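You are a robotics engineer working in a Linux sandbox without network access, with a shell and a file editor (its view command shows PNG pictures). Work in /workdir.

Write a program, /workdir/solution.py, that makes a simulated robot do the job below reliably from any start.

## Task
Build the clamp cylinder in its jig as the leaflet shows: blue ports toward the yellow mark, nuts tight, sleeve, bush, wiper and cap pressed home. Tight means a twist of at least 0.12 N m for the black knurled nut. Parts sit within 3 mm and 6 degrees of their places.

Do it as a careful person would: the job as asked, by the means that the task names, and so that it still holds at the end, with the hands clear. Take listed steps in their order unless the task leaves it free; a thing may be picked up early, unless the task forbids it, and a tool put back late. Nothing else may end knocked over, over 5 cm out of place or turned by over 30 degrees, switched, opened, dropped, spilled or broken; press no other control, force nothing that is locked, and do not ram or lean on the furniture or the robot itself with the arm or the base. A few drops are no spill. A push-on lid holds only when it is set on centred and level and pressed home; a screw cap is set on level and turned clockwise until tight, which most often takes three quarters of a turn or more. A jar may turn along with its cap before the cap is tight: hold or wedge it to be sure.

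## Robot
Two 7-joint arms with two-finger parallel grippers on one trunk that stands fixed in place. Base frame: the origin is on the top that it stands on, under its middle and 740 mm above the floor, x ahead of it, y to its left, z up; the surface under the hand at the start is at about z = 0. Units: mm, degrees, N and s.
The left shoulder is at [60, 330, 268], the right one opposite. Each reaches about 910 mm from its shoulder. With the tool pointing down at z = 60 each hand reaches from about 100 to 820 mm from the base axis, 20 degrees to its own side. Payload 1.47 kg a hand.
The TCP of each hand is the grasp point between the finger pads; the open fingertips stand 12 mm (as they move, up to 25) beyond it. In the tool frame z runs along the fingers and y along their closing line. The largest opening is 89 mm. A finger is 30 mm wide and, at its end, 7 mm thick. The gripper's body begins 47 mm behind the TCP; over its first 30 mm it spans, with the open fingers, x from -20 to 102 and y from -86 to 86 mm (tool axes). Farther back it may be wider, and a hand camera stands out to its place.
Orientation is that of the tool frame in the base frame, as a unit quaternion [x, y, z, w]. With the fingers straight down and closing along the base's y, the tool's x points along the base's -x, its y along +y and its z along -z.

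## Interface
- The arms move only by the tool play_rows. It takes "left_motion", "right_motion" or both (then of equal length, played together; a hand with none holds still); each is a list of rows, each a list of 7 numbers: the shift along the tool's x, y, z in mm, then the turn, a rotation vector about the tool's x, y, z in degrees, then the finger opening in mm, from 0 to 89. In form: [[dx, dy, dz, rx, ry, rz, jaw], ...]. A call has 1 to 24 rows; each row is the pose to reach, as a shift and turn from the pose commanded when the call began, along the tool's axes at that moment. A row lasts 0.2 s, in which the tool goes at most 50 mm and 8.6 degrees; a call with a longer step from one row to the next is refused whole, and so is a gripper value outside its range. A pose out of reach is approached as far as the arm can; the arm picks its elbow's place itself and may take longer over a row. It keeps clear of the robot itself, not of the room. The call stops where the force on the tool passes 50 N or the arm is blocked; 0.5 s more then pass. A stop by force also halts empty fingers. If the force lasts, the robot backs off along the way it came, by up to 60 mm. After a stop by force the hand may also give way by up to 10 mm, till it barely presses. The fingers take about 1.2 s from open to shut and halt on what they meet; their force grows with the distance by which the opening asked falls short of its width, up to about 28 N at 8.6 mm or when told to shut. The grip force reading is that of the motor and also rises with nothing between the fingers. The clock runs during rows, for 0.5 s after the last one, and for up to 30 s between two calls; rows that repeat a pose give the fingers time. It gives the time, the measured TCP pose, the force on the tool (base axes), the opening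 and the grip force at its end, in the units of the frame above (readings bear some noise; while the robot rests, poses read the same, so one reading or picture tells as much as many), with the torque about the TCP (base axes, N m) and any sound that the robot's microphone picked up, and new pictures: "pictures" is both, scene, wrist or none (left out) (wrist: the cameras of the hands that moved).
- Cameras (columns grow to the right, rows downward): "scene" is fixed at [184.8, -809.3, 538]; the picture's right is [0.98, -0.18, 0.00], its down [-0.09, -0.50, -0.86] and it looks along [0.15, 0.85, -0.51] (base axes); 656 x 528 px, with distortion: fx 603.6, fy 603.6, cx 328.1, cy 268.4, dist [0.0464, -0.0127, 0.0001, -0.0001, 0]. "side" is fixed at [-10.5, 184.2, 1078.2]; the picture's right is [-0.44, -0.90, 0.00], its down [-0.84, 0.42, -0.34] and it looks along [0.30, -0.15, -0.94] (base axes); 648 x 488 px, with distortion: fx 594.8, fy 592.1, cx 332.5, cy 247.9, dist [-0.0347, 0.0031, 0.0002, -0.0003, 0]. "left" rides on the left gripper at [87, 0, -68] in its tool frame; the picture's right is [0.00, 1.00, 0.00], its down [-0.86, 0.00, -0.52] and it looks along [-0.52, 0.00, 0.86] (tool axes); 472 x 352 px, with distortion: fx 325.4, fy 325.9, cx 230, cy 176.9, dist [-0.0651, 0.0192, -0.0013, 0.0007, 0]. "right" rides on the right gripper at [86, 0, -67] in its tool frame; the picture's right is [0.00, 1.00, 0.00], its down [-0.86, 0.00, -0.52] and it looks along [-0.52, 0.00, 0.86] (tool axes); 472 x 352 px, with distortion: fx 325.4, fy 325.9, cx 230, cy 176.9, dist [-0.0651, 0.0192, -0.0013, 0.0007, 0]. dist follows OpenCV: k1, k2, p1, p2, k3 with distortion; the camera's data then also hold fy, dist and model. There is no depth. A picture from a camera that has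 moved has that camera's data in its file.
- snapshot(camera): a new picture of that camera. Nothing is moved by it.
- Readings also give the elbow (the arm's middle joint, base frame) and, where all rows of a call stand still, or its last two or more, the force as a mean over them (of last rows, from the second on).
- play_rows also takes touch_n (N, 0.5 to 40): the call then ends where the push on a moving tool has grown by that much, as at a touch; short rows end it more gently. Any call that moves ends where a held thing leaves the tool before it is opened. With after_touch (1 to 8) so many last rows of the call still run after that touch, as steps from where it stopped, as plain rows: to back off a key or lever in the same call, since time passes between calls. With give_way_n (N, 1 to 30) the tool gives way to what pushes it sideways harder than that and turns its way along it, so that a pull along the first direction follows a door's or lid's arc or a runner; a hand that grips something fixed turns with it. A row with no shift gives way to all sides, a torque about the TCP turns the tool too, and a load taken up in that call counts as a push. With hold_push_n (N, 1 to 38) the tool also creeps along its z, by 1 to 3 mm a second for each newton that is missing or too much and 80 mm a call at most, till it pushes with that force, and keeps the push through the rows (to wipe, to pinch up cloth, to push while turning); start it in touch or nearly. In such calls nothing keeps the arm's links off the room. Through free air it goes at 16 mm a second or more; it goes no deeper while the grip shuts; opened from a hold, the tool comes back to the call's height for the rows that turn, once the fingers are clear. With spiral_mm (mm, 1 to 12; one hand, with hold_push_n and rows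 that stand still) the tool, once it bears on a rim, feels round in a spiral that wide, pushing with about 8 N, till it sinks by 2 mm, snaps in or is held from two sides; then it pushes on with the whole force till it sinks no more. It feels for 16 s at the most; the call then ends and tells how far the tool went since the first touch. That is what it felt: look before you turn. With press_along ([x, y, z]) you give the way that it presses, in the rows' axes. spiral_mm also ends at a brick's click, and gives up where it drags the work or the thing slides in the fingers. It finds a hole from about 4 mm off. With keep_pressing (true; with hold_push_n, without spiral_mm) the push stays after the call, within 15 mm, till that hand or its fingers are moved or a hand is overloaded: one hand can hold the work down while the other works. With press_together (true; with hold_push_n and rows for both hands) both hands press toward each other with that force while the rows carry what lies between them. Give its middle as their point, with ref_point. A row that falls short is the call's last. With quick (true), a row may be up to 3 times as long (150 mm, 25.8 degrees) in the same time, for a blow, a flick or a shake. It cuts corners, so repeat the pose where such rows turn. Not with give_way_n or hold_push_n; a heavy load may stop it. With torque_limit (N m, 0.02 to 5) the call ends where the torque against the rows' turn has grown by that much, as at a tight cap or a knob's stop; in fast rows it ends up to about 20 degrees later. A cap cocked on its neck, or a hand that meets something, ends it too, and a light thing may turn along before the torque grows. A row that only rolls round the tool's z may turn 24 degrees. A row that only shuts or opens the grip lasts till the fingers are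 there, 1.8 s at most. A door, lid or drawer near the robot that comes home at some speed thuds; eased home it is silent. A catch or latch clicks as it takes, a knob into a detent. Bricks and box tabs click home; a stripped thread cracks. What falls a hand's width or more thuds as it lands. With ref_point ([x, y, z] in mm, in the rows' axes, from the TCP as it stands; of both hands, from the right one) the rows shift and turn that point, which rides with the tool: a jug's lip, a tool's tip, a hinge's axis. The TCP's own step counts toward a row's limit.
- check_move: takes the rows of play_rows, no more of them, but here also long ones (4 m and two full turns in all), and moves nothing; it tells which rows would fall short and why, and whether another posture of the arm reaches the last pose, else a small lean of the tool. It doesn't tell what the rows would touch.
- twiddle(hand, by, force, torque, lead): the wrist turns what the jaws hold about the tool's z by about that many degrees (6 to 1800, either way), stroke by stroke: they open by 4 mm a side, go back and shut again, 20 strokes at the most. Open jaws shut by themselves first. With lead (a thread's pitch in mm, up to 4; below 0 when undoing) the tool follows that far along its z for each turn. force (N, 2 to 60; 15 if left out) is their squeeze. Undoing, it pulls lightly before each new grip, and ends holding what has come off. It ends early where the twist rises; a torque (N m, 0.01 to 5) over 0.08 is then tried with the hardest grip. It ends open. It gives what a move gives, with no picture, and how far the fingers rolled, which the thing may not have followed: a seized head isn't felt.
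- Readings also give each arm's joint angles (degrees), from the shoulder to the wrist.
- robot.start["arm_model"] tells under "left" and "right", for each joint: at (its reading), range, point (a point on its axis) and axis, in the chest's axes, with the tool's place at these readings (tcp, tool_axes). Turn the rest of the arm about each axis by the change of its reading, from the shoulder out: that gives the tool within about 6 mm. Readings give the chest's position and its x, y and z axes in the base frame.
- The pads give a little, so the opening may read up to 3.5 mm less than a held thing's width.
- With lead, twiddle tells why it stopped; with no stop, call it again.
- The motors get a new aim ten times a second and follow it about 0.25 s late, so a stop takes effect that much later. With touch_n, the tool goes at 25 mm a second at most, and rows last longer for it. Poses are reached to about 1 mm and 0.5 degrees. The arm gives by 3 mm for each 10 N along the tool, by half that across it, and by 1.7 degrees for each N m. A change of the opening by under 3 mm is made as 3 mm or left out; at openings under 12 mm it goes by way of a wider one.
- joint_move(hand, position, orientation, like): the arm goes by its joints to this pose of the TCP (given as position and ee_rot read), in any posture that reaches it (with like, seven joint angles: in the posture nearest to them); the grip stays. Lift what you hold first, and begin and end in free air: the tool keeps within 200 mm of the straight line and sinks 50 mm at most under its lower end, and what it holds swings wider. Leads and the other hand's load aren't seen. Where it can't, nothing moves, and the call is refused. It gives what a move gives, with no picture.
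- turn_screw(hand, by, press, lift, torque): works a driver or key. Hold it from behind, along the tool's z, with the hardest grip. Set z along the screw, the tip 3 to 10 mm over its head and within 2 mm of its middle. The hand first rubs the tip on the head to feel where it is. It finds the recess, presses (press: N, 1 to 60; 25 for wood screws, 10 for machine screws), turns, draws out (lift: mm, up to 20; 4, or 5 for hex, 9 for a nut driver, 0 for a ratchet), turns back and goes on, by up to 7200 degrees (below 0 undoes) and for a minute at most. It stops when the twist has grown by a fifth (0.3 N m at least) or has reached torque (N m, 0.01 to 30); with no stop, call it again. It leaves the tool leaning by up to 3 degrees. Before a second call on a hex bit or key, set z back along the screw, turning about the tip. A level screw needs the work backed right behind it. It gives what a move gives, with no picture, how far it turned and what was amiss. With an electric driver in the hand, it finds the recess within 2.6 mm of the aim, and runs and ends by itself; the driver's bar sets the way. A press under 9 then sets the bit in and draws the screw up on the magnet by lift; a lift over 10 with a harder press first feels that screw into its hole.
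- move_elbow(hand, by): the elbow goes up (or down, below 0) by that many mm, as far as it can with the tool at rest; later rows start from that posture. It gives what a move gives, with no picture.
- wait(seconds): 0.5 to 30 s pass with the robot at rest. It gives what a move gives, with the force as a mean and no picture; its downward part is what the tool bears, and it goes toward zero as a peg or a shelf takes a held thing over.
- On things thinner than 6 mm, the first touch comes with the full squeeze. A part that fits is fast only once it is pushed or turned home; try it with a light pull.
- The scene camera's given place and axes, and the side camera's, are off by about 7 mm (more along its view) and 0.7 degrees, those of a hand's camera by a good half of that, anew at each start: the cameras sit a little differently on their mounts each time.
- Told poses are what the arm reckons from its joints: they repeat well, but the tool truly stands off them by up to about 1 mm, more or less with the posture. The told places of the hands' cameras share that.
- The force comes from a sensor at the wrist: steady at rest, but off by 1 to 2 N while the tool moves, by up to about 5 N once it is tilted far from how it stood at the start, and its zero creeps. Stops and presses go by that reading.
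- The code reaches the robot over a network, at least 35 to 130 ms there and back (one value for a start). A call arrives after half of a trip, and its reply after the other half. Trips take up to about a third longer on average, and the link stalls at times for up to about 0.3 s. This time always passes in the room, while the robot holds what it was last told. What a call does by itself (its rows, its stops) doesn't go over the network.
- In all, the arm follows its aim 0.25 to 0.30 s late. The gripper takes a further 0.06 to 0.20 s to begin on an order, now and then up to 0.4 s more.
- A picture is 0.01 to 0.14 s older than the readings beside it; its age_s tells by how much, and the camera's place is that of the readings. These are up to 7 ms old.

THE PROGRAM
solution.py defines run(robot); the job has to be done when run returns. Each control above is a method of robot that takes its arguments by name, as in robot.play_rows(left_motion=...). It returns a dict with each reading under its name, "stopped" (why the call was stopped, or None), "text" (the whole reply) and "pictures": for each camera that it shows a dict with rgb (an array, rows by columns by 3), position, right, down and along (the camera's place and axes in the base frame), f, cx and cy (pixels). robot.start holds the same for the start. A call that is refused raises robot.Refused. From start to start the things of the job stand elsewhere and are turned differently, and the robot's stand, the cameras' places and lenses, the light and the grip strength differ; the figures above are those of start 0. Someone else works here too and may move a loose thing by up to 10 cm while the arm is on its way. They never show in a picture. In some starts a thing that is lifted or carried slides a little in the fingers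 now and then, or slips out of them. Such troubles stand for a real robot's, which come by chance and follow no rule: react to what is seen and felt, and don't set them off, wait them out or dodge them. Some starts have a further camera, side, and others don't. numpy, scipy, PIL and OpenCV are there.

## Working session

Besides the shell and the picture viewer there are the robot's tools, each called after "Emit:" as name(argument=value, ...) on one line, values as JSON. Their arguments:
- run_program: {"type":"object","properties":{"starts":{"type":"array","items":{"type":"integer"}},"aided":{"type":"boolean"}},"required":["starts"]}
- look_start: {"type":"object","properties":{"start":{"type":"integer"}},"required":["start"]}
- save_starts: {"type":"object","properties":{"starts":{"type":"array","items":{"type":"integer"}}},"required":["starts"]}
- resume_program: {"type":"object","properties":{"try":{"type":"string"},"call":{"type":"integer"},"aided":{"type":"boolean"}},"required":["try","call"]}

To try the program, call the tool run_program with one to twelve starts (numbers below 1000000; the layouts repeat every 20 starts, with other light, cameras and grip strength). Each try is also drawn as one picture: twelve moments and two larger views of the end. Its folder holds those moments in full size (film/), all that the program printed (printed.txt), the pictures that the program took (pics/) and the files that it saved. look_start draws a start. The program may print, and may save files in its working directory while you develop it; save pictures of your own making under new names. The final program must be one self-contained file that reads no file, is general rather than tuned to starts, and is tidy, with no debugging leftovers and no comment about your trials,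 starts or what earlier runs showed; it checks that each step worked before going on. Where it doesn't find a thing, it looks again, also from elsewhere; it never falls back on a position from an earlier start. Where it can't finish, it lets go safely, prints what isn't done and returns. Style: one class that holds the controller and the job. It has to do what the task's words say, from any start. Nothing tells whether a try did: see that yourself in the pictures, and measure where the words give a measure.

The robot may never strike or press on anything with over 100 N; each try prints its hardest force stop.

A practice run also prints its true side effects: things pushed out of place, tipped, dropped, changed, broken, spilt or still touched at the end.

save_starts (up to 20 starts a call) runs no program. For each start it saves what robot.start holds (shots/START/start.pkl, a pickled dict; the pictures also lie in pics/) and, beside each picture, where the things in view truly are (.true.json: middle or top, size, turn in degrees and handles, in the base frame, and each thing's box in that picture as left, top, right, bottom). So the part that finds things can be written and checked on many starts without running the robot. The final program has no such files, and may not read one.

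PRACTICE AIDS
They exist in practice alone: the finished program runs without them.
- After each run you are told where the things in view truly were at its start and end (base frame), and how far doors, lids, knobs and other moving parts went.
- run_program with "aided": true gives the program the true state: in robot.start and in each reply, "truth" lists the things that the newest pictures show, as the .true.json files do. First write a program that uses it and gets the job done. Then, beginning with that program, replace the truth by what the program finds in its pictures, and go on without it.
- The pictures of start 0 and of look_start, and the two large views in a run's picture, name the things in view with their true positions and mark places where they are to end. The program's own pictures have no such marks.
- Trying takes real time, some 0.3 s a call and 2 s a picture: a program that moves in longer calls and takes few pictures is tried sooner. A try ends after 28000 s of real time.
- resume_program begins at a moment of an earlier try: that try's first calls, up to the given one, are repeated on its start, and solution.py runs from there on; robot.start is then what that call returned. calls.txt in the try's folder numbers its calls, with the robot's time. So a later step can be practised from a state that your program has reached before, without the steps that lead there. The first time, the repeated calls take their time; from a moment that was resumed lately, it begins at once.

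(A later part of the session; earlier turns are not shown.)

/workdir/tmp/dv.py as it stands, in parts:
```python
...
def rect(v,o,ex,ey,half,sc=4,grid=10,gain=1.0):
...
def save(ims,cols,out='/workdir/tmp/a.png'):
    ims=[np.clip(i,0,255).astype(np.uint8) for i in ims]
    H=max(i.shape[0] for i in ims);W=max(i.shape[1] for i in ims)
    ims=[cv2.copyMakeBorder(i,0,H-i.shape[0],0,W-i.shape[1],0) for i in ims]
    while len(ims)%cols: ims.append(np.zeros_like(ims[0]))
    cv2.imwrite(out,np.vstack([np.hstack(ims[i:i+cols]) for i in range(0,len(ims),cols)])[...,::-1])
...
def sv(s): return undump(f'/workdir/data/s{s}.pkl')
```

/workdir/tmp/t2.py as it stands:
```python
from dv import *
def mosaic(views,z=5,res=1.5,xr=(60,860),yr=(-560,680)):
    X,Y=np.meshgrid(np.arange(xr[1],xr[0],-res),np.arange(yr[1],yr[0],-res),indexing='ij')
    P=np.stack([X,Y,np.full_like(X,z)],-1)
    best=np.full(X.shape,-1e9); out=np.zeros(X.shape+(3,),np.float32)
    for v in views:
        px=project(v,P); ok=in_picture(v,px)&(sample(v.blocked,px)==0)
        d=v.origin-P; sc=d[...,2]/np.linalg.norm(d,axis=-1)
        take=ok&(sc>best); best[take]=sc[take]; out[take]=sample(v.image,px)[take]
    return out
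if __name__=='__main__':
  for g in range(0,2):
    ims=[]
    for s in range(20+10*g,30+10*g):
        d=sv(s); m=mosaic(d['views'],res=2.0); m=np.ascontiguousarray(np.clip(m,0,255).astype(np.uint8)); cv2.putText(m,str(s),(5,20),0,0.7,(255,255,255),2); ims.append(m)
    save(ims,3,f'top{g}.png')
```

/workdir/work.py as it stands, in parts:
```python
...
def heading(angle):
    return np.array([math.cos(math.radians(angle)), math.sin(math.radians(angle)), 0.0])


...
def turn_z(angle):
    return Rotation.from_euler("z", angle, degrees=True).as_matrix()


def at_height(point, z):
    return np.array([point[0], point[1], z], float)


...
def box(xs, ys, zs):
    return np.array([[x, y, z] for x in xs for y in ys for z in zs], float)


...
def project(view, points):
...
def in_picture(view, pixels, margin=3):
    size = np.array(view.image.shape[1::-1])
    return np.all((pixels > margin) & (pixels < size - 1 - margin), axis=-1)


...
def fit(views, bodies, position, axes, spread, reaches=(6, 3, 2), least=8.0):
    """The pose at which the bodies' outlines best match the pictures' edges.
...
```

View /workdir/tmp/top0.png

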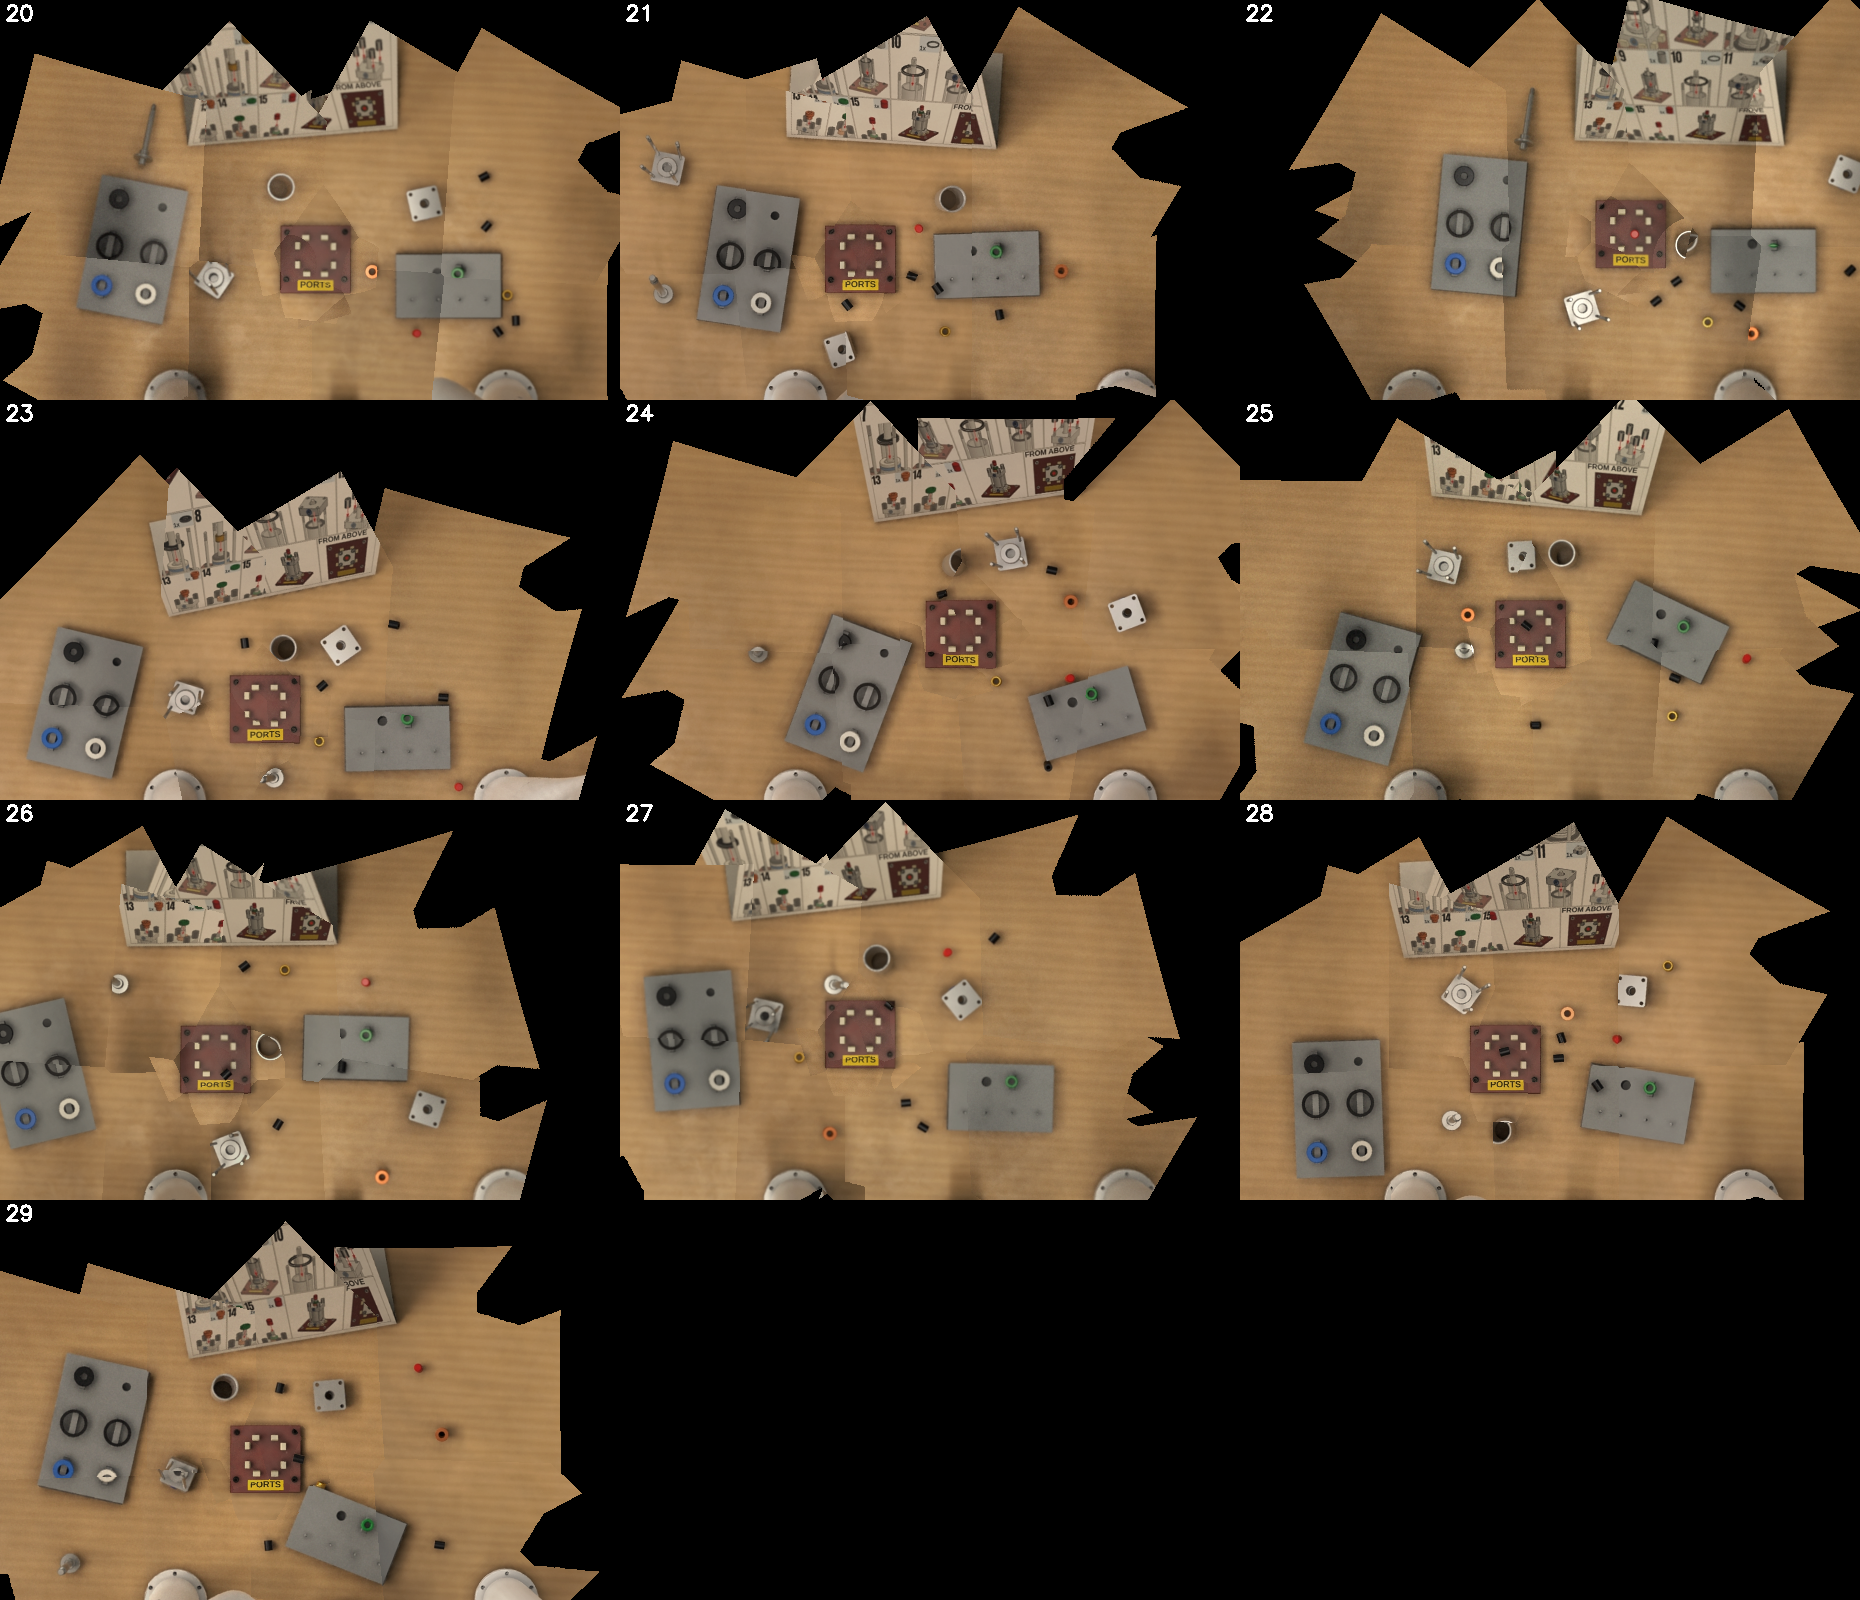

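View /workdir/tmp/top1.png

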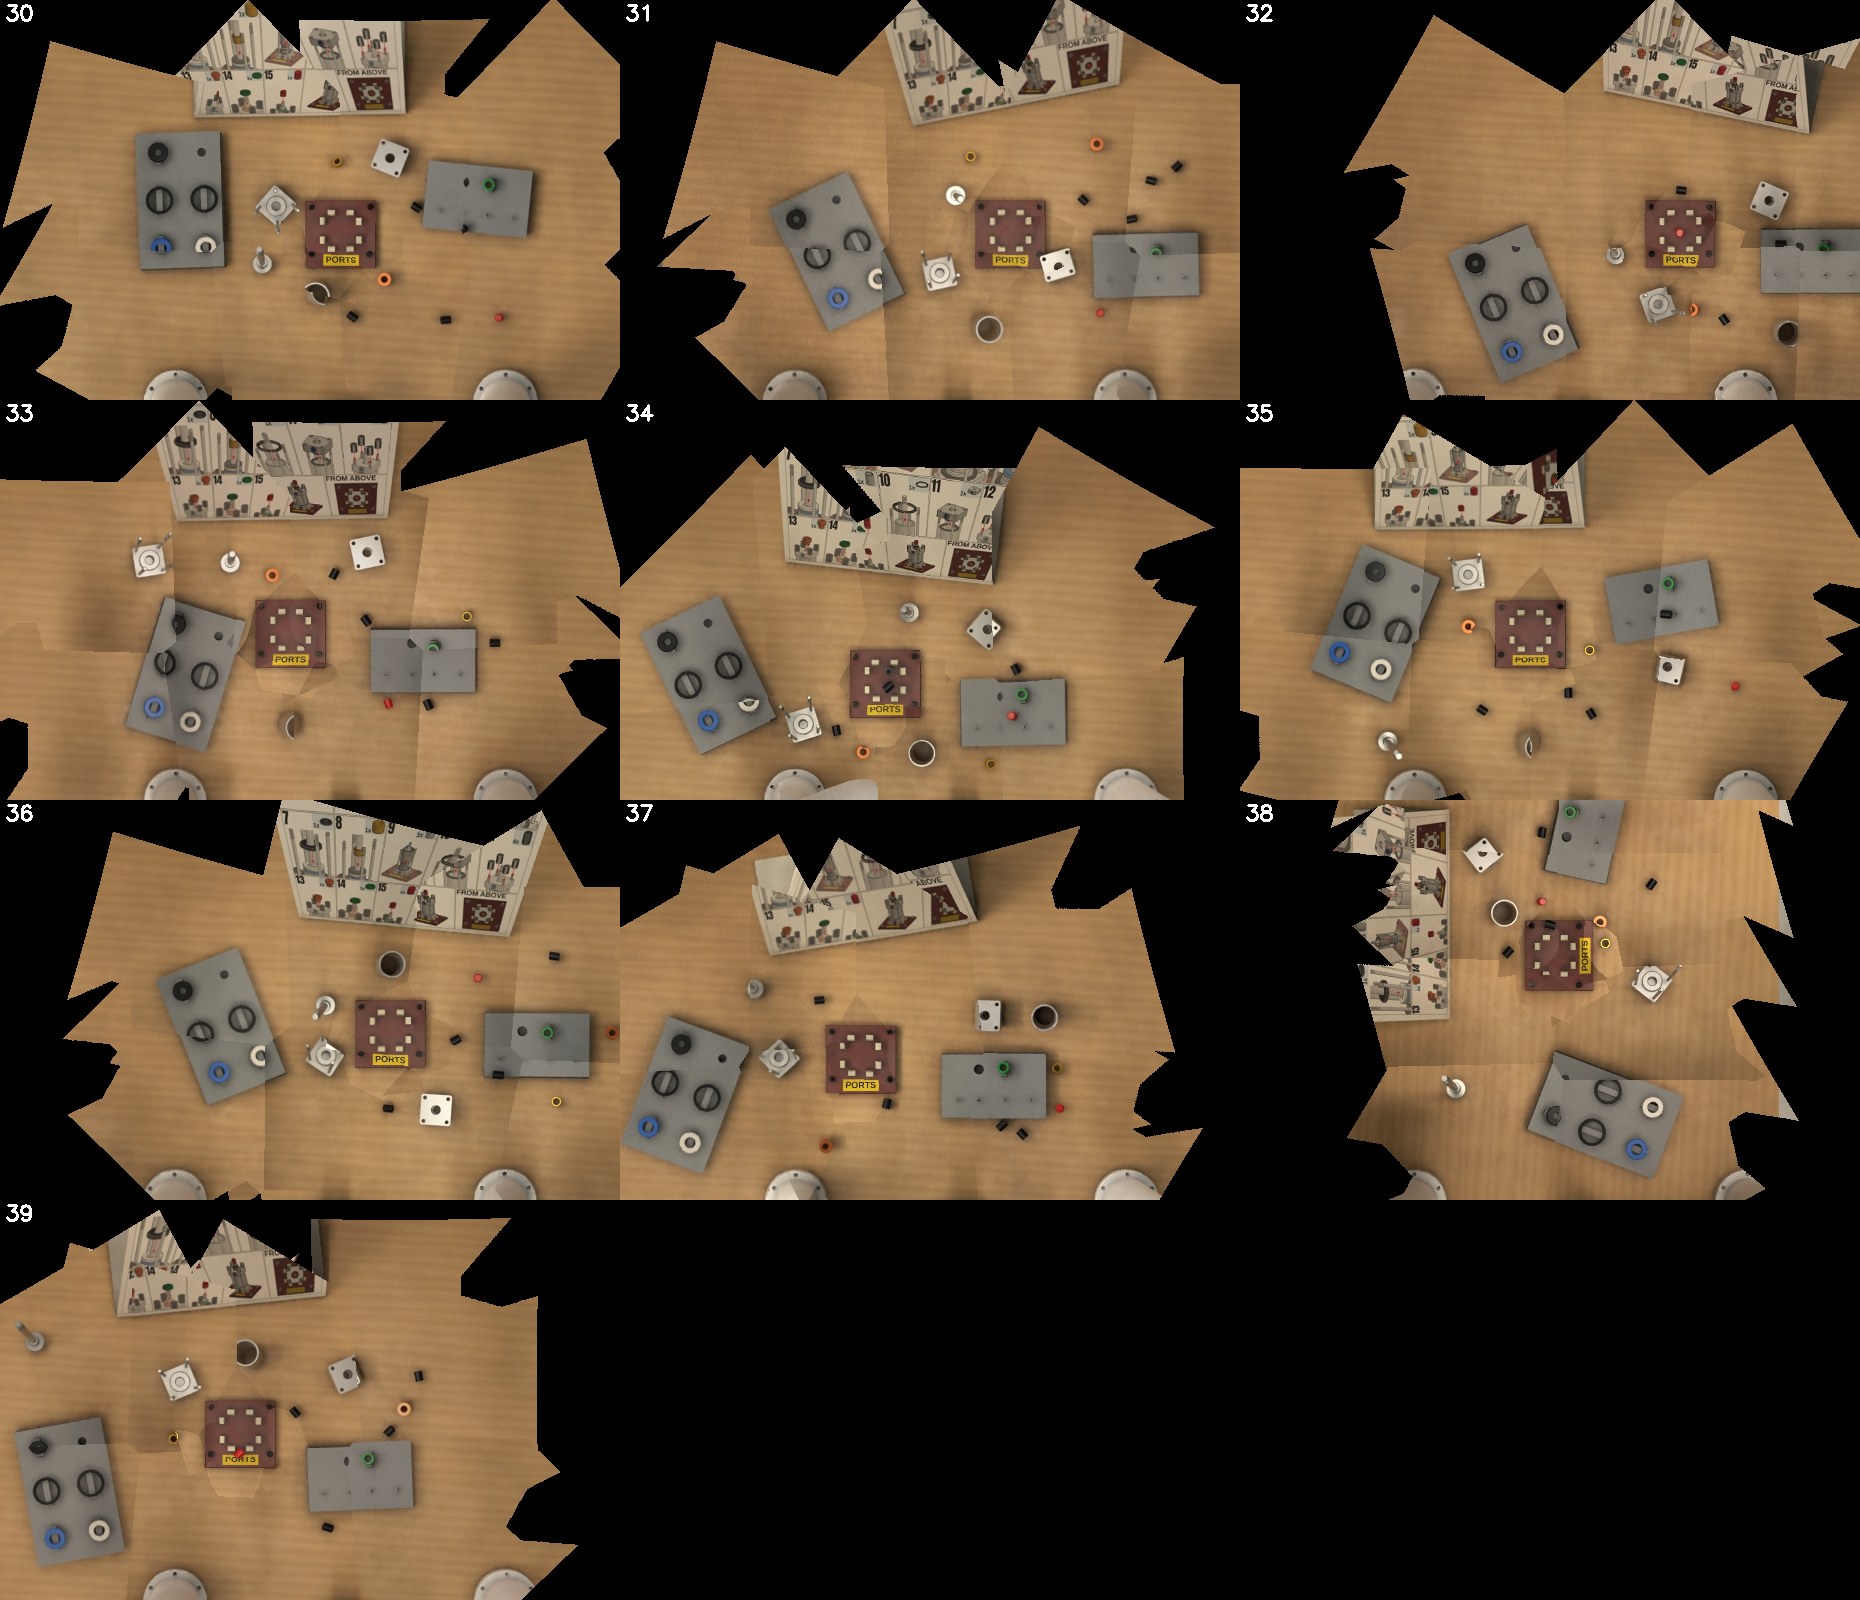

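```bash
cd /workdir/tmp
cat > t3.py <<'E'
from dv import *
def crop(v,c,half=50,size=190):
    p=project(v,np.array(c,float)); d=np.linalg.norm(v.origin-c); h=half*v.focal[0]/d
    M=np.array([[2*h/size,0,p[0]-h],[0,2*h/size,p[1]-h]])
    return cv2.warpAffine(v.image,M,(size,size),flags=cv2.INTER_CUBIC|cv2.WARP_INVERSE_MAP)[::-1,::-1]
if __name__=='__main__':
    rows={k:[] for k in('end cover','piston rod','cylinder barrel','rod cover')}
    for s in range(20,40):
        d=sv(s)
        for v in d['close']:
            t=v.tag
            if t['name'] in rows: rows[t['name']].append(crop(v,np.array(t['centre'])*[1,1,.7],60 if t['size'][2]>100 else 45))
            if s==20: print(t['name'],np.linalg.norm(v.origin-t['centre']).round(),v.tool[1][2,2].round(2),end='; ')
    save(sum(rows.values(),[]),10)
E
python3 t3.py
```

```text
blue piston seal 273.0 -1.0; black gasket 272.0 -1.0; dark piston plate 271.0 -1.0; white guide ring 272.0 -1.0; piston rod 273.0 -1.0; black gasket 273.0 -1.0; end cover 303.0 -1.0; cylinder barrel 273.0 -1.0; bronze rod bush 273.0 -1.0; red thread cap 272.0 -1.0; rod cover 272.0 -1.0; green wiper ring 272.0 -1.0; black knurled nut 272.0 -0.97; black knurled nut 273.0 -1.0; brass cushion sleeve 272.0 -1.0; black knurled nut 273.0 -1.0; 
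```

View /workdir/tmp/a.png

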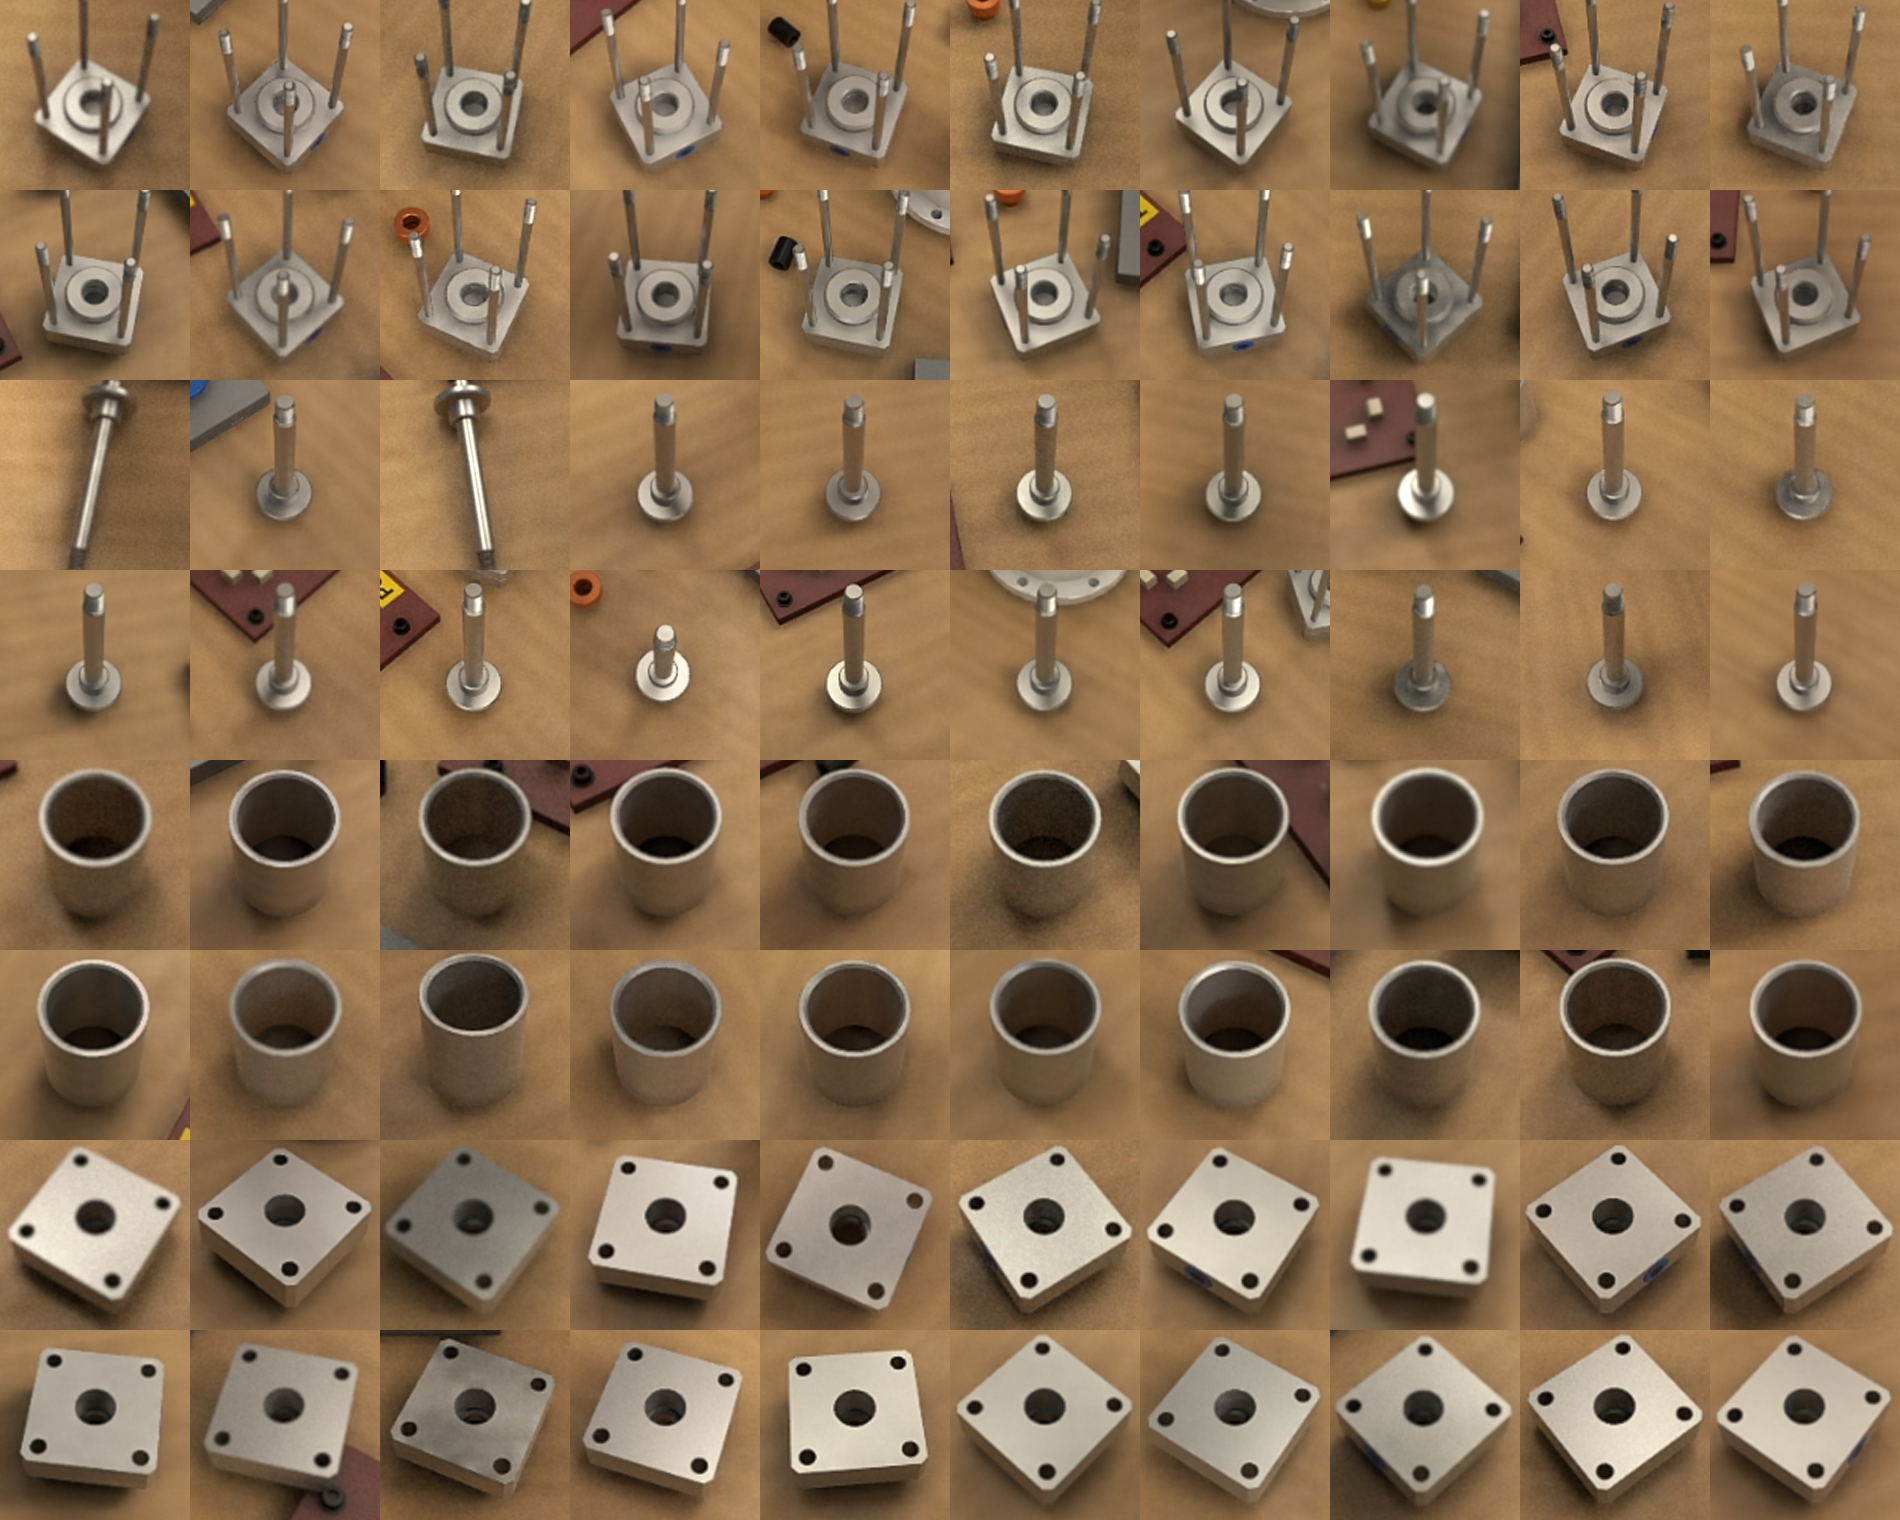

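```bash
cd /workdir/tmp; cat > t4.py <<'E'
from t3 import *
rows={k:[] for k in('brass cushion sleeve','bronze rod bush','red thread cap','green wiper ring','black knurled nut')}
for s in range(20,40):
    d=sv(s)
    for v in d['close']:
        t=v.tag
        if t['name'] in rows: rows[t['name']].append(crop(v,np.array(t['centre']),28,95)*1.15)
save(sum(rows.values(),[]),20)
E
python3 t4.py
```

```text
(no output)
```

View /workdir/tmp/a.png

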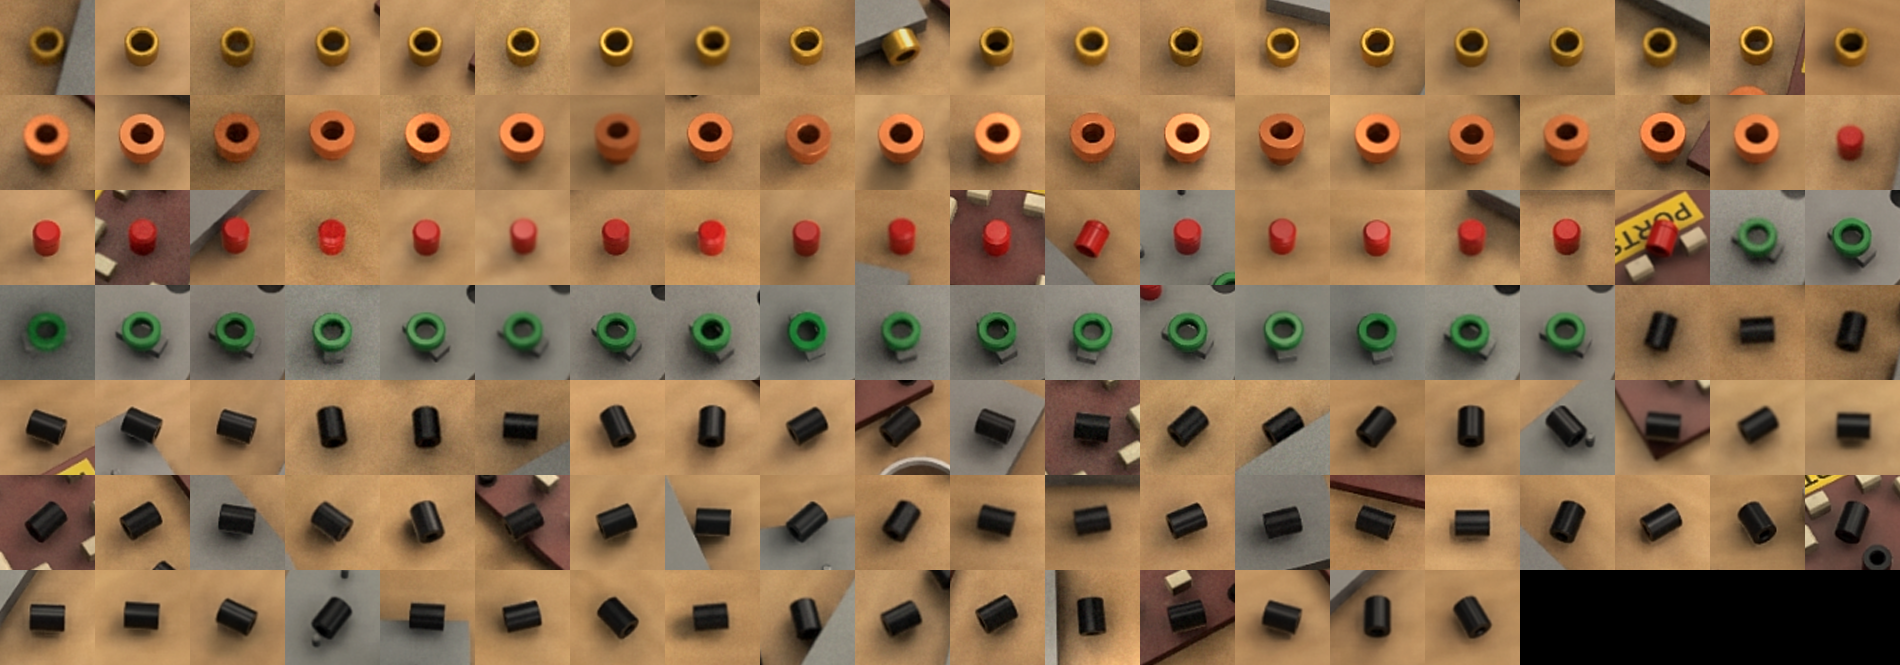

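```bash
cd /workdir/tmp; cat > t5.py <<'E'
from t3 import *
# tray / leaflet geometry check
ims=[]
for s in (20,33):
    d=sv(s)
    for t in d['things']:
        if t['name'] in('green wiper ring','dark piston plate','blue piston seal','black gasket'):
            v=[v for v in d['close'] if v.tag is t or (v.tag['name']==t['name'] and v.tag['centre']==t['centre'])][0]
            ex=heading(t['yaw']); ey=heading(t['yaw']+90)
            ims.append(rect(v,at_height(t['centre'],26),ex,ey,40,sc=4,gain=1.5))
save(ims,5)
E
python3 t5.py; cat > t6.py <<'E'
from t2 import *
ims=[]
for s in (21,33):
    d=sv(s)
    for name,off,half in(('green wiper ring',(15,0),(90,130)),('black gasket',(0,0),(150,170))):
        t=[t for t in d['things'] if t['name']==name][0]
        ex=heading(t['yaw']); ey=heading(t['yaw']+90)
        v=max(d['views'],key=lambda v:in_picture(v,project(v,at_height(t['centre'],18)+box((-80,0,80),(-130,0,130),[0])@turn_z(t['yaw']).T)).sum())
        ims.append(rect(v,at_height(t['centre'],18),ex,ey,(150,170),sc=2.5,grid=20,gain=1.4))
        print(t)
save(ims,2,'b.png')
E
python3 t6.py
```

```text
{'name': 'green wiper ring', 'centre': [362.0, -76.0, 30.0], 'size': [23.0, 23.0, 8.0], 'yaw': -88.0, 'tilt': 0, 'foot_top_z': [26.0, 34.0]}
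{'name': 'black gasket', 'centre': [354.0, 465.0, 28.0], 'size': [52.0, 52.0, 4.0], 'yaw': -98.0, 'tilt': 0, 'foot_top_z': [26.0, 30.0]}
{'name': 'green wiper ring', 'centre': [370.0, -190.0, 30.0], 'size': [23.0, 23.0, 8.0], 'yaw': -90.0, 'tilt': 0, 'foot_top_z': [26.0, 34.0]}
{'name': 'black gasket', 'centre': [330.0, 350.0, 28.0], 'size': [52.0, 52.0, 4.0], 'yaw': -107.0, 'tilt': 0, 'foot_top_z': [26.0, 30.0]}
```

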